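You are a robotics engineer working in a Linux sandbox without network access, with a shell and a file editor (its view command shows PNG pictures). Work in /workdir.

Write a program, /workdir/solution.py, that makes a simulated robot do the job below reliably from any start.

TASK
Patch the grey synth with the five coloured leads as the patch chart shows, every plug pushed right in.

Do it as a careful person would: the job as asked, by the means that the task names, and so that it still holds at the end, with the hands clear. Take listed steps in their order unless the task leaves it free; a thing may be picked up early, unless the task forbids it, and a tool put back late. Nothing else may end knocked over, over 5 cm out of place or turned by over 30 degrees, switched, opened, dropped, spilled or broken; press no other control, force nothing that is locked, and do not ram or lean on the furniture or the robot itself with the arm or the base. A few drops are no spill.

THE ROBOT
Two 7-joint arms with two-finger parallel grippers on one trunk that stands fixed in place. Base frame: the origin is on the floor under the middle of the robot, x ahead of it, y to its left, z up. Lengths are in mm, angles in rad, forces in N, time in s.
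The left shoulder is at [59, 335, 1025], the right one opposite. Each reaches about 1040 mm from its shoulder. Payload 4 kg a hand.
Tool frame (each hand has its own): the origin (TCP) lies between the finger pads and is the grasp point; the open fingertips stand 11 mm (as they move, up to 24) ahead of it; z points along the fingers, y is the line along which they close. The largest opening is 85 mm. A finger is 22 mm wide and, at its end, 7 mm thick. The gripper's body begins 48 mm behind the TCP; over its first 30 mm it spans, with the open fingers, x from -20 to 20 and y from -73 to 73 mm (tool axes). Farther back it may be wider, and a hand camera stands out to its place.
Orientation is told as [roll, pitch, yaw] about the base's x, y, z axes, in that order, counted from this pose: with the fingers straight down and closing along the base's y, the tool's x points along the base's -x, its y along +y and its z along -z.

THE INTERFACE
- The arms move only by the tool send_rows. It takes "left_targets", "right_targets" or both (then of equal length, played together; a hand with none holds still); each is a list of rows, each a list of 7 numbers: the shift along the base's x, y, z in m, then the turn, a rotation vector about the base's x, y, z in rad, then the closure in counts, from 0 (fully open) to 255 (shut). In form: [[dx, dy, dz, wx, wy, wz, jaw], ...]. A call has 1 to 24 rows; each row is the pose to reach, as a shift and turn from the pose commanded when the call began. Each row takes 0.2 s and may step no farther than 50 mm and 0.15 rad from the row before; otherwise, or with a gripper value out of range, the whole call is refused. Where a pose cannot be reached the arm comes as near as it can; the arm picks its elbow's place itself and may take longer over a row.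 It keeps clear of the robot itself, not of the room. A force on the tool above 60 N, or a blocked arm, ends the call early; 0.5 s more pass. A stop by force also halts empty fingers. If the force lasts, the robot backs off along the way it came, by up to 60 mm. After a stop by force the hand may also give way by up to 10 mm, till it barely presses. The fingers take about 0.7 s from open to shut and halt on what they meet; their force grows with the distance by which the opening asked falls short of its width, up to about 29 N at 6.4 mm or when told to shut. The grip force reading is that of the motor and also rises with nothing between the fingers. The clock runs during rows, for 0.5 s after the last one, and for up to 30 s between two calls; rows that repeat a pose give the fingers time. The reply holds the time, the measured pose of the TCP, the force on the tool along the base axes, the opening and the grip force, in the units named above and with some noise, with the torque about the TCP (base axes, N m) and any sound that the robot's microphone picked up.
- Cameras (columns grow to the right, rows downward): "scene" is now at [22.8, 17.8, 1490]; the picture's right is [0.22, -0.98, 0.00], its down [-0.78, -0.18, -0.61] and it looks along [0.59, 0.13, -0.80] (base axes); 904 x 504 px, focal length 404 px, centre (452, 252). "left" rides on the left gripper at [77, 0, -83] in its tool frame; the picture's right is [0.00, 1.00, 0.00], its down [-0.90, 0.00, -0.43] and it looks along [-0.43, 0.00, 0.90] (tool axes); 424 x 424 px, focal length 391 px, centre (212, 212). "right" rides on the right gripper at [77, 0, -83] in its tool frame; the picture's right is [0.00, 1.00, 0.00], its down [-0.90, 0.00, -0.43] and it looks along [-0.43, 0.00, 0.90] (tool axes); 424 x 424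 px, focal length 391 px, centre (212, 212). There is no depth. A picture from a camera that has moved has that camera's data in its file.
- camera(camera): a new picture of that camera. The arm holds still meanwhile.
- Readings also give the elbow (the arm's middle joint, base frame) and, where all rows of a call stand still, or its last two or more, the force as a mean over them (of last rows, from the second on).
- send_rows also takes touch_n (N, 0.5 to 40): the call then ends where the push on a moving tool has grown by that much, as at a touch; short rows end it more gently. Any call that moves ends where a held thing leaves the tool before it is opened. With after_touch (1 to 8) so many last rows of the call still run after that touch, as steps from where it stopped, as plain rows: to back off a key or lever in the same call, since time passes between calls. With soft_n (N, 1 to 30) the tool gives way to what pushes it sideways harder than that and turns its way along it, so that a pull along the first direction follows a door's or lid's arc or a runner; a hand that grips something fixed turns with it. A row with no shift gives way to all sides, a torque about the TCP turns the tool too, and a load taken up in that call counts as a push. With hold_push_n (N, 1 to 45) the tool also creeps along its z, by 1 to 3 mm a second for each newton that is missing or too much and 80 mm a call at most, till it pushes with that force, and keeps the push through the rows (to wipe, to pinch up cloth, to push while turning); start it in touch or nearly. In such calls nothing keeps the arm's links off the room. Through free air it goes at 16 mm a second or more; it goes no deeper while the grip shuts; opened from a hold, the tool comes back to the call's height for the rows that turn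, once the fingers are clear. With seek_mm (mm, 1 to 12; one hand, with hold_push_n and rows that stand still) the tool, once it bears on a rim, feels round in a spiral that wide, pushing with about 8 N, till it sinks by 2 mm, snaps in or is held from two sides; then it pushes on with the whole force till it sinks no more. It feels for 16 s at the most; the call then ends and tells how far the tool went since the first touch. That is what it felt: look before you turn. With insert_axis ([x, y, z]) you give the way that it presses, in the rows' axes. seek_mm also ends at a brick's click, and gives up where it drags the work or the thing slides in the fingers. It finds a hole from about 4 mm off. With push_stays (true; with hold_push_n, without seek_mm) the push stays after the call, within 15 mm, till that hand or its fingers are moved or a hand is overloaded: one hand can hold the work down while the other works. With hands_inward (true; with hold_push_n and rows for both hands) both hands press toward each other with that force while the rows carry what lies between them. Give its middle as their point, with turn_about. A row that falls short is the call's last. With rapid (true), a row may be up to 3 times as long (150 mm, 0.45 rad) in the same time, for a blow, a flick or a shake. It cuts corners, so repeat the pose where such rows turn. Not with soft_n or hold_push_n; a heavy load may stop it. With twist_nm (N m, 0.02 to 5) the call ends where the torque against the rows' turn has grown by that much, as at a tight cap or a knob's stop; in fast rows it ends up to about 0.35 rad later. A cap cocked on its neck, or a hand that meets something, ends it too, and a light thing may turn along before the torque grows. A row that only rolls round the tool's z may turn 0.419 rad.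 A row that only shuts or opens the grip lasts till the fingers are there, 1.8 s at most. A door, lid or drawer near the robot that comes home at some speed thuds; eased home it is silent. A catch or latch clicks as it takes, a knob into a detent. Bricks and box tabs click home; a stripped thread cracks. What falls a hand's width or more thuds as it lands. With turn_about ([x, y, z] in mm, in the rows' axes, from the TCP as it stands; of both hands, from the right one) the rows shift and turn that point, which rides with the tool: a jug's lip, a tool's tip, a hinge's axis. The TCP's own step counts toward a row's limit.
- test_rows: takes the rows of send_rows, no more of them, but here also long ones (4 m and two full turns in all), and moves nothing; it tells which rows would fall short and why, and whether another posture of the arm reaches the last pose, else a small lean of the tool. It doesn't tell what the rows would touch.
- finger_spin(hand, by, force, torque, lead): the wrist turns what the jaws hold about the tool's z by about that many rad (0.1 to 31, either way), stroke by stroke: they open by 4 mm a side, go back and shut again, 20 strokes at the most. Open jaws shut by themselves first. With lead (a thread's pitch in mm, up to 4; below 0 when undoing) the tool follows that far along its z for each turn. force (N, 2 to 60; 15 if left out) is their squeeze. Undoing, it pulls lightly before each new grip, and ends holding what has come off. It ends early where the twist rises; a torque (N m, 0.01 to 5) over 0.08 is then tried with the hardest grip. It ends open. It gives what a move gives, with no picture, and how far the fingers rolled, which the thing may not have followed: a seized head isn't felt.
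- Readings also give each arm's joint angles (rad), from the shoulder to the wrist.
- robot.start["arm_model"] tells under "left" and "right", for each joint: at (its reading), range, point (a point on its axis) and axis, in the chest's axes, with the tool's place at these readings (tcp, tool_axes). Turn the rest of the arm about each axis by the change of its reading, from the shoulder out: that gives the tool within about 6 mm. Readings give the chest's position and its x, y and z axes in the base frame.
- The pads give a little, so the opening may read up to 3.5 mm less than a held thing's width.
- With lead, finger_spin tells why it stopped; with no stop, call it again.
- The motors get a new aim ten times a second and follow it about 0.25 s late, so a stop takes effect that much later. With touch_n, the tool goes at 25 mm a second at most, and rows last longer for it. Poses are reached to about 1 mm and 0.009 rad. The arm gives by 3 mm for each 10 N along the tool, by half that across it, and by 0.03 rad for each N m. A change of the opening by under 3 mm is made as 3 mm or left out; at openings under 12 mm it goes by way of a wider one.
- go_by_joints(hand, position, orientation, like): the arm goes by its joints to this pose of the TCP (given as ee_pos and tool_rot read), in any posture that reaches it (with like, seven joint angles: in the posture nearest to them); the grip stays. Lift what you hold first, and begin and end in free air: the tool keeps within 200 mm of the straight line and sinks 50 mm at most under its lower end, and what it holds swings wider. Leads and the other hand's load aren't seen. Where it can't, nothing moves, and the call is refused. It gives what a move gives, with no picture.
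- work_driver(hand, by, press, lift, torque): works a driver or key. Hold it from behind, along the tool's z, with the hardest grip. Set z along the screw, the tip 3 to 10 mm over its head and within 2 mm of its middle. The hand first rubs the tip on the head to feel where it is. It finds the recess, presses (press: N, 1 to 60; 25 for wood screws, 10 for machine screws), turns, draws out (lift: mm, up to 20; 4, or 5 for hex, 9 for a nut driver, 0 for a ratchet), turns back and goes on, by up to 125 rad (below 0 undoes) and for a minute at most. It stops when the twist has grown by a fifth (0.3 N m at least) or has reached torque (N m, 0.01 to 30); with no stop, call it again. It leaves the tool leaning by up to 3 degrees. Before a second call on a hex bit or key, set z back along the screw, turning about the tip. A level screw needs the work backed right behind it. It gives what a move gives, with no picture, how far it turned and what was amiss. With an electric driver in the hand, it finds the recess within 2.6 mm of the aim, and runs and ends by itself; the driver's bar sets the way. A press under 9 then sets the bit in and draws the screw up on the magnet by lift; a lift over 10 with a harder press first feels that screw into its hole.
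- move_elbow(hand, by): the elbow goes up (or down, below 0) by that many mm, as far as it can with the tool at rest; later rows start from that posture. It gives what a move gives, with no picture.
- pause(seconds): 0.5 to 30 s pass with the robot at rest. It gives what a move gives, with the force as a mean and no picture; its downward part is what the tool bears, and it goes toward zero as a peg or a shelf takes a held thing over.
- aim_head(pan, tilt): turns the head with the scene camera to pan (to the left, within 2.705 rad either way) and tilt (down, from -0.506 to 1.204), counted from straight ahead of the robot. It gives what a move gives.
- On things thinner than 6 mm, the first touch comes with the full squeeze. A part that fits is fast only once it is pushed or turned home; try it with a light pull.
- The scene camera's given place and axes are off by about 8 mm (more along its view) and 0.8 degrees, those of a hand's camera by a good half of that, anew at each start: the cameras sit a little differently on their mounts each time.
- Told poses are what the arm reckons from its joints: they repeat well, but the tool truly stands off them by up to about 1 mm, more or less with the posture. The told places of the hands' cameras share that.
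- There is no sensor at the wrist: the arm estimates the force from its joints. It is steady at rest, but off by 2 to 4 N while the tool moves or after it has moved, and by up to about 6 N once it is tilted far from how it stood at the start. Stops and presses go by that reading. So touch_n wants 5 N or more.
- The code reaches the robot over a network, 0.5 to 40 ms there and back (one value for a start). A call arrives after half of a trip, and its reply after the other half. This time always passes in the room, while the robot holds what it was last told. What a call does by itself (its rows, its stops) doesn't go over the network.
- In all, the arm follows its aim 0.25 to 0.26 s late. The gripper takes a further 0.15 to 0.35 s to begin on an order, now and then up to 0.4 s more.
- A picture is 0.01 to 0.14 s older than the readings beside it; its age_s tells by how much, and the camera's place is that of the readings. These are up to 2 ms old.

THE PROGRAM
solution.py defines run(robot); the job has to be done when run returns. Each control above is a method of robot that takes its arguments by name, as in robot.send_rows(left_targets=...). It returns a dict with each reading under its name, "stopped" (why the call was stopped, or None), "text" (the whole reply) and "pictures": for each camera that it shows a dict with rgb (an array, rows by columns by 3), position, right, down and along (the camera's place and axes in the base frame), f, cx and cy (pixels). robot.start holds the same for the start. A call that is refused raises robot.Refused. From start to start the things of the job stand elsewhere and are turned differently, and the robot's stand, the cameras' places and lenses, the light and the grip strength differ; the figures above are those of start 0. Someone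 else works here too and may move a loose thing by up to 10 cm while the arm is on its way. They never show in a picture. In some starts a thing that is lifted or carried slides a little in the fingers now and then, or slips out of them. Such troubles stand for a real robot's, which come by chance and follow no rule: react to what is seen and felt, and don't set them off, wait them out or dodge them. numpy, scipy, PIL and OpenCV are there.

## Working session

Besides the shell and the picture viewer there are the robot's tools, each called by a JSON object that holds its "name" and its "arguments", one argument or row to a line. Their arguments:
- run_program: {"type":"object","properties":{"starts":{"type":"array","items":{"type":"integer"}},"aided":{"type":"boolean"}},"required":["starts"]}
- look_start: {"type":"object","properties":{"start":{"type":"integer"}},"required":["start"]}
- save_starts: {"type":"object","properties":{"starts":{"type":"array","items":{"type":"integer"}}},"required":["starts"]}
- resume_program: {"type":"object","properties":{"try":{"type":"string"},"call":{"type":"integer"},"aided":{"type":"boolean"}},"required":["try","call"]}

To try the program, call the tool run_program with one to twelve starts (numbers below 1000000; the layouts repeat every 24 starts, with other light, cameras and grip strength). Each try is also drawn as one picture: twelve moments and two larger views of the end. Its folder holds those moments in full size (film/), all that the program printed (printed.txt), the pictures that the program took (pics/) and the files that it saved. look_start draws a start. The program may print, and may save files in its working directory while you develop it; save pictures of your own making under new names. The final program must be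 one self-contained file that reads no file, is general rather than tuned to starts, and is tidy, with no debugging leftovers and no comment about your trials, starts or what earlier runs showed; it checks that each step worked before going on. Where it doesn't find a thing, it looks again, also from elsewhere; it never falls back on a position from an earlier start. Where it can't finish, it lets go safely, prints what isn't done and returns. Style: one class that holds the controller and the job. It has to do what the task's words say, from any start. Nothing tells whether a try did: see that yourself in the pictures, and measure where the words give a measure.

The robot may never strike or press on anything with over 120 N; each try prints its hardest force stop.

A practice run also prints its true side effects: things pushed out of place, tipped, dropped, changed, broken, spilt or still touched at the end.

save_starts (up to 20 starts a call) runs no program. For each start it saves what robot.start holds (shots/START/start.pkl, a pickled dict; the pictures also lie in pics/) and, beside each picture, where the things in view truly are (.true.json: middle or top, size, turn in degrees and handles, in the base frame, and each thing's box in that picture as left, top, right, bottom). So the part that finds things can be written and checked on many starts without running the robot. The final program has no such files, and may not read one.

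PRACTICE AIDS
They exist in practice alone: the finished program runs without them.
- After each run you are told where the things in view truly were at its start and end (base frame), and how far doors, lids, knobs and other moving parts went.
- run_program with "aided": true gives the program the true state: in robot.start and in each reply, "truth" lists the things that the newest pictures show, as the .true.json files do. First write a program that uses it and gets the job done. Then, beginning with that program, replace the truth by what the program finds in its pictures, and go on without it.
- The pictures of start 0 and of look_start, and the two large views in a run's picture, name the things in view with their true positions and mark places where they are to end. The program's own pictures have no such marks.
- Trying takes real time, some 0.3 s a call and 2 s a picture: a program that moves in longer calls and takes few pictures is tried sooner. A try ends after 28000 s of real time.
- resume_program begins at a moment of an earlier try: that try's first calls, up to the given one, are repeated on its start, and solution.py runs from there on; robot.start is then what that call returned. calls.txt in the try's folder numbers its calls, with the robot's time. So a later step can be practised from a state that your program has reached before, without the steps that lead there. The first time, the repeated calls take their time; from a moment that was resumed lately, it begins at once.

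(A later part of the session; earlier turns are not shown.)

{"name": "run_program", "arguments": {
  "starts": [768012,768013,768014,768015,768016,768017,768018,768019,768020,768021,768022,768023]
}}

```text
start 768012: the program ran to its end; ended at 971 s after 452 calls; force stops 0; side effects: none; picture: runs/065_start768012/film.png
truly, at the start (base frame, mm): green patch lead middle [566.0, 461.0, 733.0]; green plug middle [654.0, 492.0, 736.0], turned -83.0 degrees; green plug middle [659.0, 450.0, 736.0], turned -83.0 degrees; red patch lead middle [466.0, 386.0, 733.0]; red plug middle [558.0, 407.0, 736.0], turned -90.0 degrees; red plug middle [558.0, 365.0, 736.0], turned -90.0 degrees; white patch lead middle [512.0, 323.0, 733.0]; white plug middle [605.0, 335.0, 736.0], turned -95.0 degrees; white plug middle [601.0, 293.0, 736.0], turned -95.0 degrees; yellow patch lead middle [506.0, 222.0, 733.0]; yellow plug middle [599.0, 231.0, 736.0], turned -98.0 degrees; yellow plug middle [594.0, 189.0, 736.0], turned -97.0 degrees; blue patch lead middle [499.0, 44.0, 733.0]; blue plug middle [593.0, 50.0, 736.0], turned -100.0 degrees; blue plug middle [586.0, 9.0, 736.0], turned -100.0 degrees; model head middle [461.0, -156.0, 740.0], turned -60.0 degrees
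truly, at the end (base frame, mm): green patch lead middle [560.0, 213.0, 765.0]; green plug middle [644.0, 180.0, 802.0], turned -94.0 degrees; red patch lead middle [572.0, 333.0, 790.0]; red plug middle [658.0, 369.0, 802.0], turned 86.0 degrees; white patch lead middle [555.0, 136.0, 774.0]; white plug middle [640.0, 123.0, 767.0], turned -94.0 degrees; white plug middle [642.0, 142.0, 802.0], turned 86.0 degrees; yellow patch lead middle [568.0, 284.0, 784.0]; yellow plug middle [647.0, 217.0, 802.0], turned 86.0 degrees; yellow plug middle [657.0, 350.0, 767.0], turned -94.0 degrees; blue patch lead middle [560.0, 233.0, 769.0]; blue plug middle [646.0, 199.0, 767.0], turned 86.0 degrees; blue plug middle [650.0, 255.0, 802.0], turned -94.0 degrees; model hip block middle [465.0, -260.0, 742.0], turned -78.0 degrees; black piano key middle [477.0, -596.0, 744.0], turned -93.0 degrees

start 768013: the program ran to its end; ended at 915 s after 421 calls; force stops 0; side effects: none; picture: runs/065_start768013/film.png
truly, at the start (base frame, mm): green patch lead middle [591.0, 366.0, 733.0]; green plug middle [676.0, 406.0, 736.0], turned -78.0 degrees; green plug middle [685.0, 365.0, 736.0], turned -78.0 degrees; red patch lead middle [525.0, 209.0, 733.0]; red plug middle [601.0, 263.0, 736.0], turned -68.0 degrees; red plug middle [617.0, 224.0, 736.0], turned -68.0 degrees; white patch lead middle [484.0, 87.0, 734.0]; white plug middle [553.0, 151.0, 736.0], turned -58.0 degrees; white plug middle [574.0, 115.0, 736.0], turned -63.0 degrees; yellow patch lead middle [538.0, 50.0, 733.0]; yellow plug middle [632.0, 55.0, 736.0], turned -100.0 degrees; yellow plug middle [625.0, 13.0, 736.0], turned -100.0 degrees; blue patch lead middle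 [612.0, -125.0, 733.0]; blue plug middle [705.0, -136.0, 736.0], turned -110.0 degrees; blue plug middle [691.0, -175.0, 736.0], turned -110.0 degrees; black piano key middle [527.0, -696.0, 744.0], turned -93.0 degrees
truly, at the end (base frame, mm): green patch lead middle [606.0, 105.0, 762.0]; green plug middle [696.0, 123.0, 767.0], turned -101.0 degrees; green plug middle [686.0, 67.0, 802.0], turned -101.0 degrees; red patch lead middle [631.0, 228.0, 789.0]; red plug middle [703.0, 160.0, 767.0], turned -101.0 degrees; red plug middle [721.0, 253.0, 802.0], turned 79.0 degrees; white patch lead middle [594.0, 28.0, 772.0]; white plug middle [676.0, 11.0, 767.0], turned -101.0 degrees; white plug middle [679.0, 29.0, 802.0], turned 79.0 degrees; yellow patch lead middle [623.0, 180.0, 765.0]; yellow plug middle [717.0, 235.0, 767.0], turned -100.0 degrees; yellow plug middle [693.0, 104.0, 802.0], turned -101.0 degrees; blue patch lead middle [611.0, 131.0, 762.0]; blue plug middle [700.0, 141.0, 802.0], turned -101.0 degrees; blue plug middle [689.0, 85.0, 767.0], turned -101.0 degrees; model hip block middle [515.0, -360.0, 742.0], turned -78.0 degrees

start 768014: the program ran to its end; ended at 902 s after 426 calls; force stops 0; side effects: none; picture: runs/065_start768014/film.png
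truly, at the start (base frame, mm): green patch lead middle [573.0, 322.0, 733.0]; green plug middle [665.0, 340.0, 736.0], turned -92.0 degrees; green plug middle [663.0, 298.0, 736.0], turned -92.0 degrees; red patch lead middle [474.0, 236.0, 733.0]; red plug middle [568.0, 235.0, 736.0], turned -104.0 degrees; red plug middle [558.0, 194.0, 736.0], turned -104.0 degrees; white patch lead middle [470.0, 102.0, 733.0]; white plug middle [561.0, 125.0, 736.0], turned -89.0 degrees; white plug middle [562.0, 83.0, 736.0], turned -89.0 degrees; yellow patch lead middle [524.0, 32.0, 733.0]; yellow plug middle [618.0, 39.0, 736.0], turned -99.0 degrees; yellow plug middle [612.0, -2.0, 736.0], turned -99.0 degrees; blue patch lead middle [448.0, -52.0, 733.0]; blue plug middle [536.0, -17.0, 736.0], turned -82.0 degrees; blue plug middle [542.0, -59.0, 736.0], turned -82.0 degrees; model head middle [511.0, -256.0, 740.0], turned -60.0 degrees
truly, at the end (base frame, mm): green patch lead middle [563.0, 77.0, 766.0]; green plug middle [651.0, 107.0, 767.0], turned -90.0 degrees; green plug middle [651.0, 50.0, 802.0], turned -90.0 degrees; red patch lead middle [566.0, 197.0, 789.0]; red plug middle [650.0, 145.0, 767.0], turned -90.0 degrees; red plug middle [650.0, 240.0, 802.0], turned 90.0 degrees; white patch lead middle [565.0, 7.0, 765.0]; white plug middle [651.0, 12.0, 802.0], turned -90.0 degrees; white plug middle [651.0, -7.0, 767.0], turned -90.0 degrees; yellow patch lead middle [567.0, 149.0, 785.0]; yellow plug middle [651.0, 88.0, 802.0], turned 90.0 degrees; yellow plug middle [650.0, 221.0, 767.0], turned -89.0 degrees; blue patch lead middle [562.0, 96.0, 770.0]; blue plug middle [651.0, 69.0, 767.0], turned 90.0 degrees; blue plug middle [650.0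, 126.0, 802.0], turned -90.0 degrees; model hip block middle [515.0, -360.0, 742.0], turned -78.0 degrees

start 768015: the program ran to its end; ended at 976 s after 451 calls; force stops 0; side effects: none; picture: runs/065_start768015/film.png
truly, at the start (base frame, mm): green patch lead middle [435.0, 286.0, 733.0]; green plug middle [520.0, 324.0, 736.0], turned -79.0 degrees; green plug middle [529.0, 283.0, 736.0], turned -79.0 degrees; red patch lead middle [545.0, 263.0, 735.0]; red plug middle [638.0, 260.0, 736.0], turned -105.0 degrees; red plug middle [627.0, 219.0, 736.0], turned -105.0 degrees; white patch lead middle [533.0, 182.0, 733.0]; white plug middle [621.0, 151.0, 736.0], turned -122.0 degrees; white plug middle [599.0, 115.0, 736.0], turned -122.0 degrees; yellow patch lead middle [492.0, 60.0, 733.0]; yellow plug middle [585.0, 42.0, 736.0], turned -114.0 degrees; yellow plug middle [568.0, 4.0, 736.0], turned -114.0 degrees; blue patch lead middle [620.0, -36.0, 733.0]; blue plug middle [714.0, -49.0, 736.0], turned -115.0 degrees; blue plug middle [696.0, -87.0, 736.0], turned -115.0 degrees; black piano key middle [527.0, -696.0, 744.0], turned -93.0 degrees
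truly, at the end (base frame, mm): green patch lead middle [604.0, 107.0, 764.0]; green plug middle [688.0, 142.0, 767.0], turned -85.0 degrees; green plug middle [692.0, 85.0, 802.0], turned -85.0 degrees; red patch lead middle [599.0, 227.0, 789.0]; red plug middle [684.0, 180.0, 767.0], turned -86.0 degrees; red plug middle [677.0, 274.0, 802.0], turned 95.0 degrees; white patch lead middle [610.0, 36.0, 764.0]; white plug middle [695.0, 47.0, 802.0], turned -86.0 degrees; white plug middle [697.0, 28.0, 767.0], turned -85.0 degrees; yellow patch lead middle [601.0, 177.0, 785.0]; yellow plug middle [689.0, 123.0, 802.0], turned 94.0 degrees; yellow plug middle [678.0, 255.0, 767.0], turned -85.0 degrees; blue patch lead middle [600.0, 127.0, 769.0]; blue plug middle [691.0, 104.0, 767.0], turned 95.0 degrees; blue plug middle [686.0, 161.0, 802.0], turned -85.0 degrees; model hip block middle [515.0, -360.0, 742.0], turned -78.0 degrees

start 768016: the program ran to its end; ended at 928 s after 434 calls; force stops 0; side effects: none; picture: runs/065_start768016/film.png
truly, at the start (base frame, mm): green patch lead middle [573.0, 385.0, 733.0]; green plug middle [666.0, 374.0, 736.0], turned -109.0 degrees; green plug middle [653.0, 335.0, 736.0], turned -109.0 degrees; red patch lead middle [462.0, 271.0, 733.0]; red plug middle [553.0, 245.0, 736.0], turned -119.0 degrees; red plug middle [532.0, 208.0, 736.0], turned -119.0 degrees; white patch lead middle [438.0, 120.0, 733.0]; white plug middle [530.0, 136.0, 736.0], turned -93.0 degrees; white plug middle [529.0, 94.0, 736.0], turned -93.0 degrees; yellow patch lead middle [561.0, -124.0, 733.0]; yellow plug middle [627.0, -58.0, 736.0], turned -58.0 degrees; yellow plug middle [650.0, -93.0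, 736.0], turned -58.0 degrees; blue patch lead middle [467.0, -146.0, 733.0]; blue plug middle [531.0, -78.0, 736.0], turned -56.0 degrees; blue plug middle [554.0, -113.0, 736.0], turned -57.0 degrees; patch synth middle [659.0, 144.0, 780.0], turned -89.0 degrees
truly, at the end (base frame, mm): green patch lead middle [513.0, 98.0, 761.0]; green plug middle [598.0, 133.0, 767.0], turned -89.0 degrees; green plug middle [600.0, 76.0, 802.0], turned -88.0 degrees; red patch lead middle [508.0, 215.0, 773.0]; red plug middle [595.0, 266.0, 802.0], turned -89.0 degrees; red plug middle [597.0, 171.0, 767.0], turned -89.0 degrees; white patch lead middle [515.0, 24.0, 774.0]; white plug middle [601.0, 19.0, 767.0], turned -89.0 degrees; white plug middle [600.0, 38.0, 802.0], turned 91.0 degrees; yellow patch lead middle [511.0, 180.0, 776.0]; yellow plug middle [595.0, 247.0, 767.0], turned -88.0 degrees; yellow plug middle [598.0, 114.0, 802.0], turned -89.0 degrees; blue patch lead middle [514.0, 120.0, 769.0]; blue plug middle [599.0, 95.0, 767.0], turned -89.0 degrees; blue plug middle [598.0, 152.0, 802.0], turned -88.0 degrees; model hip block middle [465.0, -360.0, 742.0], turned -78.0 degrees

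start 768017: the program ran to its end; ended at 898 s after 419 calls; force stops 0; side effects: none; picture: runs/065_start768017/film.png
truly, at the start (base frame, mm): green patch lead middle [504.0, 467.0, 733.0]; green plug middle [597.0, 471.0, 736.0], turned -100.0 degrees; green plug middle [590.0, 430.0, 736.0], turned -100.0 degrees; red patch lead middle [485.0, 385.0, 733.0]; red plug middle [574.0, 352.0, 736.0], turned -124.0 degrees; red plug middle [550.0, 317.0, 736.0], turned -124.0 degrees; white patch lead middle [469.0, 188.0, 733.0]; white plug middle [544.0, 246.0, 736.0], turned -66.0 degrees; white plug middle [560.0, 207.0, 736.0], turned -66.0 degrees; yellow patch lead middle [519.0, 174.0, 733.0]; yellow plug middle [613.0, 160.0, 736.0], turned -111.0 degrees; yellow plug middle [597.0, 121.0, 736.0], turned -111.0 degrees; blue patch lead middle [533.0, 15.0, 733.0]; blue plug middle [613.0, 64.0, 736.0], turned -71.0 degrees; blue plug middle [626.0, 24.0, 736.0], turned -71.0 degrees; model head middle [511.0, -155.0, 740.0], turned -60.0 degrees
truly, at the end (base frame, mm): green patch lead middle [608.0, 176.0, 783.0]; green plug middle [690.0, 142.0, 802.0], turned 82.0 degrees; green plug middle [698.0, 198.0, 767.0], turned -97.0 degrees; red patch lead middle [626.0, 300.0, 789.0]; red plug middle [703.0, 236.0, 767.0], turned -98.0 degrees; red plug middle [715.0, 330.0, 802.0], turned 82.0 degrees; white patch lead middle [598.0, 103.0, 774.0]; white plug middle [683.0, 85.0, 767.0], turned -98.0 degrees; white plug middle [685.0, 104.0, 802.0], turned 82.0 degrees; yellow patch lead middle [620.0, 257.0, 773.0]; yellow plug middle [713.0, 311.0, 767.0], turned -97.0 degrees; yellow plug middle [695.0, 180.0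, 802.0], turned -98.0 degrees; blue patch lead middle [610.0, 201.0, 765.0]; blue plug middle [693.0, 161.0, 767.0], turned 82.0 degrees; blue plug middle [700.0, 217.0, 802.0], turned -98.0 degrees; model hip block middle [515.0, -260.0, 742.0], turned -78.0 degrees

start 768018: the program ran to its end; ended at 887 s after 416 calls; force stops 0; side effects: none; picture: runs/065_start768018/film.png
truly, at the start (base frame, mm): green patch lead middle [613.0, 478.0, 733.0]; green plug middle [706.0, 476.0, 736.0], turned -104.0 degrees; green plug middle [696.0, 436.0, 736.0], turned -104.0 degrees; red patch lead middle [464.0, 318.0, 733.0]; red plug middle [557.0, 327.0, 736.0], turned -98.0 degrees; red plug middle [552.0, 285.0, 736.0], turned -98.0 degrees; white patch lead middle [457.0, 226.0, 733.0]; white plug middle [548.0, 246.0, 736.0], turned -90.0 degrees; white plug middle [548.0, 204.0, 736.0], turned -90.0 degrees; yellow patch lead middle [457.0, 108.0, 733.0]; yellow plug middle [547.0, 137.0, 736.0], turned -85.0 degrees; yellow plug middle [550.0, 95.0, 736.0], turned -85.0 degrees; blue patch lead middle [534.0, -32.0, 733.0]; blue plug middle [626.0, -13.0, 736.0], turned -92.0 degrees; blue plug middle [624.0, -55.0, 736.0], turned -92.0 degrees; model head middle [511.0, -156.0, 740.0], turned -60.0 degrees
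truly, at the end (base frame, mm): green patch lead middle [588.0, 110.0, 763.0]; green plug middle [667.0, 156.0, 767.0], turned -79.0 degrees; green plug middle [678.0, 100.0, 802.0], turned -79.0 degrees; red patch lead middle [564.0, 221.0, 774.0]; red plug middle [641.0, 287.0, 802.0], turned -79.0 degrees; red plug middle [659.0, 194.0, 767.0], turned -79.0 degrees; white patch lead middle [601.0, 42.0, 765.0]; white plug middle [685.0, 63.0, 802.0], turned -79.0 degrees; white plug middle [689.0, 44.0, 767.0], turned -79.0 degrees; yellow patch lead middle [578.0, 184.0, 773.0]; yellow plug middle [670.0, 138.0, 802.0], turned 101.0 degrees; yellow plug middle [644.0, 268.0, 767.0], turned -79.0 degrees; blue patch lead middle [584.0, 138.0, 760.0]; blue plug middle [663.0, 175.0, 802.0], turned -79.0 degrees; blue plug middle [674.0, 119.0, 767.0], turned -79.0 degrees; model hip block middle [515.0, -260.0, 742.0], turned -78.0 degrees

start 768019: the program ran to its end; ended at 926 s after 435 calls; force stops 0; side effects: none; picture: runs/065_start768019/film.png
truly, at the start (base frame, mm): green patch lead middle [516.0, 381.0, 733.0]; green plug middle [605.0, 354.0, 736.0], turned -120.0 degrees; green plug middle [584.0, 317.0, 736.0], turned -120.0 degrees; red patch lead middle [428.0, 256.0, 733.0]; red plug middle [522.0, 243.0, 736.0], turned -111.0 degrees; red plug middle [507.0, 204.0, 736.0], turned -111.0 degrees; white patch lead middle [450.0, 86.0, 733.0]; white plug middle [536.0, 125.0, 736.0], turned -78.0 degrees; white plug middle [544.0, 84.0, 736.0], turned -78.0 degrees; yellow patch lead middle [454.0, 8.0, 733.0]; yellow plug middle [542.0, 40.0, 736.0], turned -83.0 degrees; yellow plug middle [547.0, -1.0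, 736.0], turned -83.0 degrees; blue patch lead middle [568.0, -125.0, 733.0]; blue plug middle [662.0, -127.0, 736.0], turned -104.0 degrees; blue plug middle [651.0, -167.0, 736.0], turned -104.0 degrees; patch synth middle [650.0, 102.0, 780.0], turned -92.0 degrees
truly, at the end (base frame, mm): green patch lead middle [505.0, 83.0, 778.0]; green plug middle [586.0, 38.0, 802.0], turned 88.0 degrees; green plug middle [588.0, 95.0, 767.0], turned -92.0 degrees; red patch lead middle [507.0, 189.0, 789.0]; red plug middle [590.0, 133.0, 767.0], turned -92.0 degrees; red plug middle [593.0, 228.0, 802.0], turned 88.0 degrees; white patch lead middle [499.0, -1.0, 764.0]; white plug middle [585.0, 0.0, 802.0], turned -92.0 degrees; white plug middle [584.0, -19.0, 767.0], turned -92.0 degrees; yellow patch lead middle [505.0, 138.0, 773.0]; yellow plug middle [592.0, 208.0, 767.0], turned -92.0 degrees; yellow plug middle [588.0, 76.0, 802.0], turned -92.0 degrees; blue patch lead middle [501.0, 94.0, 765.0]; blue plug middle [587.0, 57.0, 767.0], turned 88.0 degrees; blue plug middle [589.0, 114.0, 802.0], turned -92.0 degrees; model hip block middle [465.0, -360.0, 742.0], turned -78.0 degrees

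start 768020: the program ran to its end; ended at 931 s after 446 calls; force stops 0; side effects: none; picture: runs/065_start768020/film.png
truly, at the start (base frame, mm): green patch lead middle [514.0, 380.0, 733.0]; green plug middle [607.0, 371.0, 736.0], turned -108.0 degrees; green plug middle [594.0, 331.0, 736.0], turned -108.0 degrees; red patch lead middle [558.0, 203.0, 734.0]; red plug middle [639.0, 252.0, 736.0], turned -72.0 degrees; red plug middle [651.0, 211.0, 736.0], turned -70.0 degrees; white patch lead middle [569.0, 195.0, 735.0]; white plug middle [658.0, 161.0, 736.0], turned -121.0 degrees; white plug middle [629.0, 126.0, 736.0], turned -127.0 degrees; yellow patch lead middle [468.0, -17.0, 733.0]; yellow plug middle [527.0, 57.0, 736.0], turned -52.0 degrees; yellow plug middle [553.0, 24.0, 736.0], turned -52.0 degrees; blue patch lead middle [566.0, -61.0, 733.0]; blue plug middle [648.0, -15.0, 736.0], turned -74.0 degrees; blue plug middle [660.0, -55.0, 736.0], turned -74.0 degrees; model head middle [511.0, -255.0, 740.0], turned -60.0 degrees
truly, at the end (base frame, mm): green patch lead middle [614.0, 108.0, 763.0]; green plug middle [699.0, 146.0, 767.0], turned -88.0 degrees; green plug middle [700.0, 89.0, 802.0], turned -88.0 degrees; red patch lead middle [613.0, 225.0, 764.0]; red plug middle [695.0, 279.0, 802.0], turned -88.0 degrees; red plug middle [697.0, 184.0, 767.0], turned -88.0 degrees; white patch lead middle [620.0, 35.0, 764.0]; white plug middle [702.0, 32.0, 767.0], turned -88.0 degrees; white plug middle [701.0, 51.0, 802.0], turned -88.0 degrees; yellow patch lead middle [615.0, 186.0, 764.0]; yellow plug middle [695.0, 260.0, 767.0], turned -88.0 degrees; yellow plug middle [699.0, 127.0,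 802.0], turned -89.0 degrees; blue patch lead middle [613.0, 136.0, 762.0]; blue plug middle [698.0, 165.0, 802.0], turned -88.0 degrees; blue plug middle [700.0, 108.0, 767.0], turned -88.0 degrees; model hip block middle [515.0, -360.0, 742.0], turned -78.0 degrees

start 768021: the program ran to its end; ended at 940 s after 440 calls; force stops 0; side effects: none; picture: runs/065_start768021/film.png
truly, at the start (base frame, mm): green patch lead middle [472.0, 360.0, 733.0]; green plug middle [565.0, 360.0, 736.0], turned -103.0 degrees; green plug middle [556.0, 319.0, 736.0], turned -103.0 degrees; red patch lead middle [466.0, 253.0, 733.0]; red plug middle [557.0, 278.0, 736.0], turned -88.0 degrees; red plug middle [558.0, 236.0, 736.0], turned -88.0 degrees; white patch lead middle [494.0, 136.0, 733.0]; white plug middle [578.0, 177.0, 736.0], turned -76.0 degrees; white plug middle [588.0, 136.0, 736.0], turned -76.0 degrees; yellow patch lead middle [510.0, 70.0, 734.0]; yellow plug middle [603.0, 100.0, 736.0], turned -84.0 degrees; yellow plug middle [601.0, 54.0, 736.0], turned -84.0 degrees; blue patch lead middle [507.0, 25.0, 734.0]; blue plug middle [600.0, 11.0, 736.0], turned -109.0 degrees; blue plug middle [587.0, -24.0, 736.0], turned -111.0 degrees; patch synth middle [748.0, 189.0, 780.0], turned -110.0 degrees
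truly, at the end (base frame, mm): green patch lead middle [595.0, 203.0, 769.0]; green plug middle [668.0, 147.0, 802.0], turned -110.0 degrees; green plug middle [687.0, 201.0, 767.0], turned 70.0 degrees; red patch lead middle [644.0, 315.0, 776.0]; red plug middle [733.0, 326.0, 802.0], turned -109.0 degrees; white patch lead middle [572.0, 137.0, 763.0]; white plug middle [655.0, 112.0, 802.0], turned -110.0 degrees; white plug middle [648.0, 94.0, 767.0], turned -110.0 degrees; yellow patch lead middle [624.0, 270.0, 767.0]; yellow plug middle [726.0, 308.0, 767.0], turned -110.0 degrees; yellow plug middle [681.0, 183.0, 802.0], turned -110.0 degrees; blue patch lead middle [605.0, 226.0, 763.0]; blue plug middle [694.0, 219.0, 802.0], turned -110.0 degrees; blue plug middle [674.0, 165.0, 767.0], turned -110.0 degrees; model hip block middle [515.0, -310.0, 742.0], turned -78.0 degrees; model head middle [511.0, -206.0, 740.0], turned -60.0 degrees

start 768022: the program ran to its end; ended at 906 s after 426 calls; force stops 0; side effects: none; picture: runs/065_start768022/film.png
truly, at the start (base frame, mm): green patch lead middle [582.0, 416.0, 733.0]; green plug middle [675.0, 402.0, 736.0], turned -111.0 degrees; green plug middle [660.0, 363.0, 736.0], turned -111.0 degrees; red patch lead middle [590.0, 292.0, 733.0]; red plug middle [679.0, 322.0, 736.0], turned -84.0 degrees; red plug middle [684.0, 281.0, 736.0], turned -84.0 degrees; white patch lead middle [560.0, 132.0, 733.0]; white plug middle [648.0, 163.0, 736.0], turned -83.0 degrees; white plug middle [653.0, 122.0, 736.0], turned -83.0 degrees; yellow patch lead middle [485.0, 82.0, 733.0]; yellow plug middle [575.0, 55.0, 736.0], turned -120.0 degrees; yellow plug middle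 [554.0, 19.0, 736.0], turned -120.0 degrees; blue patch lead middle [459.0, -16.0, 733.0]; blue plug middle [547.0, -50.0, 736.0], turned -124.0 degrees; blue plug middle [524.0, -84.0, 736.0], turned -124.0 degrees; black piano key middle [528.0, -696.0, 744.0], turned -93.0 degrees
truly, at the end (base frame, mm): green patch lead middle [608.0, 35.0, 764.0]; green plug middle [695.0, 69.0, 767.0], turned -90.0 degrees; green plug middle [695.0, 12.0, 802.0], turned -90.0 degrees; red patch lead middle [608.0, 156.0, 771.0]; red plug middle [696.0, 202.0, 802.0], turned -90.0 degrees; red plug middle [695.0, 107.0, 767.0], turned -90.0 degrees; white patch lead middle [608.0, -37.0, 774.0]; white plug middle [695.0, -45.0, 767.0], turned -90.0 degrees; white plug middle [695.0, -26.0, 802.0], turned 90.0 degrees; yellow patch lead middle [611.0, 119.0, 773.0]; yellow plug middle [695.0, 50.0, 802.0], turned -90.0 degrees; yellow plug middle [696.0, 183.0, 767.0], turned 90.0 degrees; blue patch lead middle [608.0, 62.0, 765.0]; blue plug middle [695.0, 88.0, 802.0], turned -90.0 degrees; blue plug middle [695.0, 31.0, 767.0], turned -90.0 degrees; model hip block middle [515.0, -360.0, 742.0], turned -78.0 degrees

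start 768023: the program ran to its end; ended at 985 s after 454 calls; force stops 0; side effects: none; picture: runs/065_start768023/film.png
truly, at the start (base frame, mm): green patch lead middle [467.0, 465.0, 733.0]; green plug middle [558.0, 448.0, 736.0], turned -114.0 degrees; green plug middle [542.0, 409.0, 736.0], turned -114.0 degrees; red patch lead middle [487.0, 371.0, 733.0]; red plug middle [579.0, 354.0, 736.0], turned -114.0 degrees; red plug middle [562.0, 316.0, 736.0], turned -114.0 degrees; white patch lead middle [464.0, 246.0, 736.0]; white plug middle [549.0, 263.0, 737.0], turned 107.0 degrees; white plug middle [555.0, 244.0, 736.0], turned 83.0 degrees; yellow patch lead middle [491.0, 156.0, 733.0]; yellow plug middle [586.0, 149.0, 736.0], turned -102.0 degrees; yellow plug middle [572.0, 110.0, 736.0], turned -109.0 degrees; blue patch lead middle [454.0, 45.0, 733.0]; blue plug middle [546.0, 65.0, 736.0], turned -91.0 degrees; blue plug middle [545.0, 23.0, 736.0], turned -91.0 degrees; model head middle [511.0, -156.0, 740.0], turned -60.0 degrees
truly, at the end (base frame, mm): green patch lead middle [599.0, 272.0, 771.0]; green plug middle [675.0, 218.0, 802.0], turned -108.0 degrees; green plug middle [692.0, 273.0, 767.0], turned 72.0 degrees; red patch lead middle [647.0, 387.0, 777.0]; red plug middle [704.0, 309.0, 767.0], turned -108.0 degrees; red plug middle [733.0, 399.0, 802.0], turned -108.0 degrees; white patch lead middle [579.0, 198.0, 768.0]; white plug middle [663.0, 182.0, 802.0], turned -108.0 degrees; white plug middle [657.0, 164.0, 767.0], turned 72.0 degrees; yellow patch lead middle [627.0, 347.0, 778.0]; yellow plug middle [686.0, 255.0, 802.0], turned -108.0 degrees; yellow plug middle [727.0,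 381.0, 767.0], turned 72.0 degrees; blue patch lead middle [607.0, 293.0, 766.0]; blue plug middle [698.0, 291.0, 802.0], turned -108.0 degrees; blue plug middle [681.0, 236.0, 767.0], turned -108.0 degrees; model hip block middle [515.0, -260.0, 742.0], turned -78.0 degrees
```

```bash
cd /workdir && python3 - <<'EOF'
import cv2,numpy as np,glob
rows=[]
for s in (768012,768021):
    ims=[]
    for f in sorted(glob.glob(f'runs/065_start{s}/pics/*_left.png'))[-3:]:
        im=cv2.imread(f); cv2.putText(im,f'{s} {f[-12:-9]}',(3,16),0,0.6,(0,0,255),2); ims.append(im)
    rows.append(np.hstack(ims))
cv2.imwrite('v/end065.png',np.vstack(rows))
EOF
cat runs/065_*/printed.txt | wc -l
```

```text
0
```

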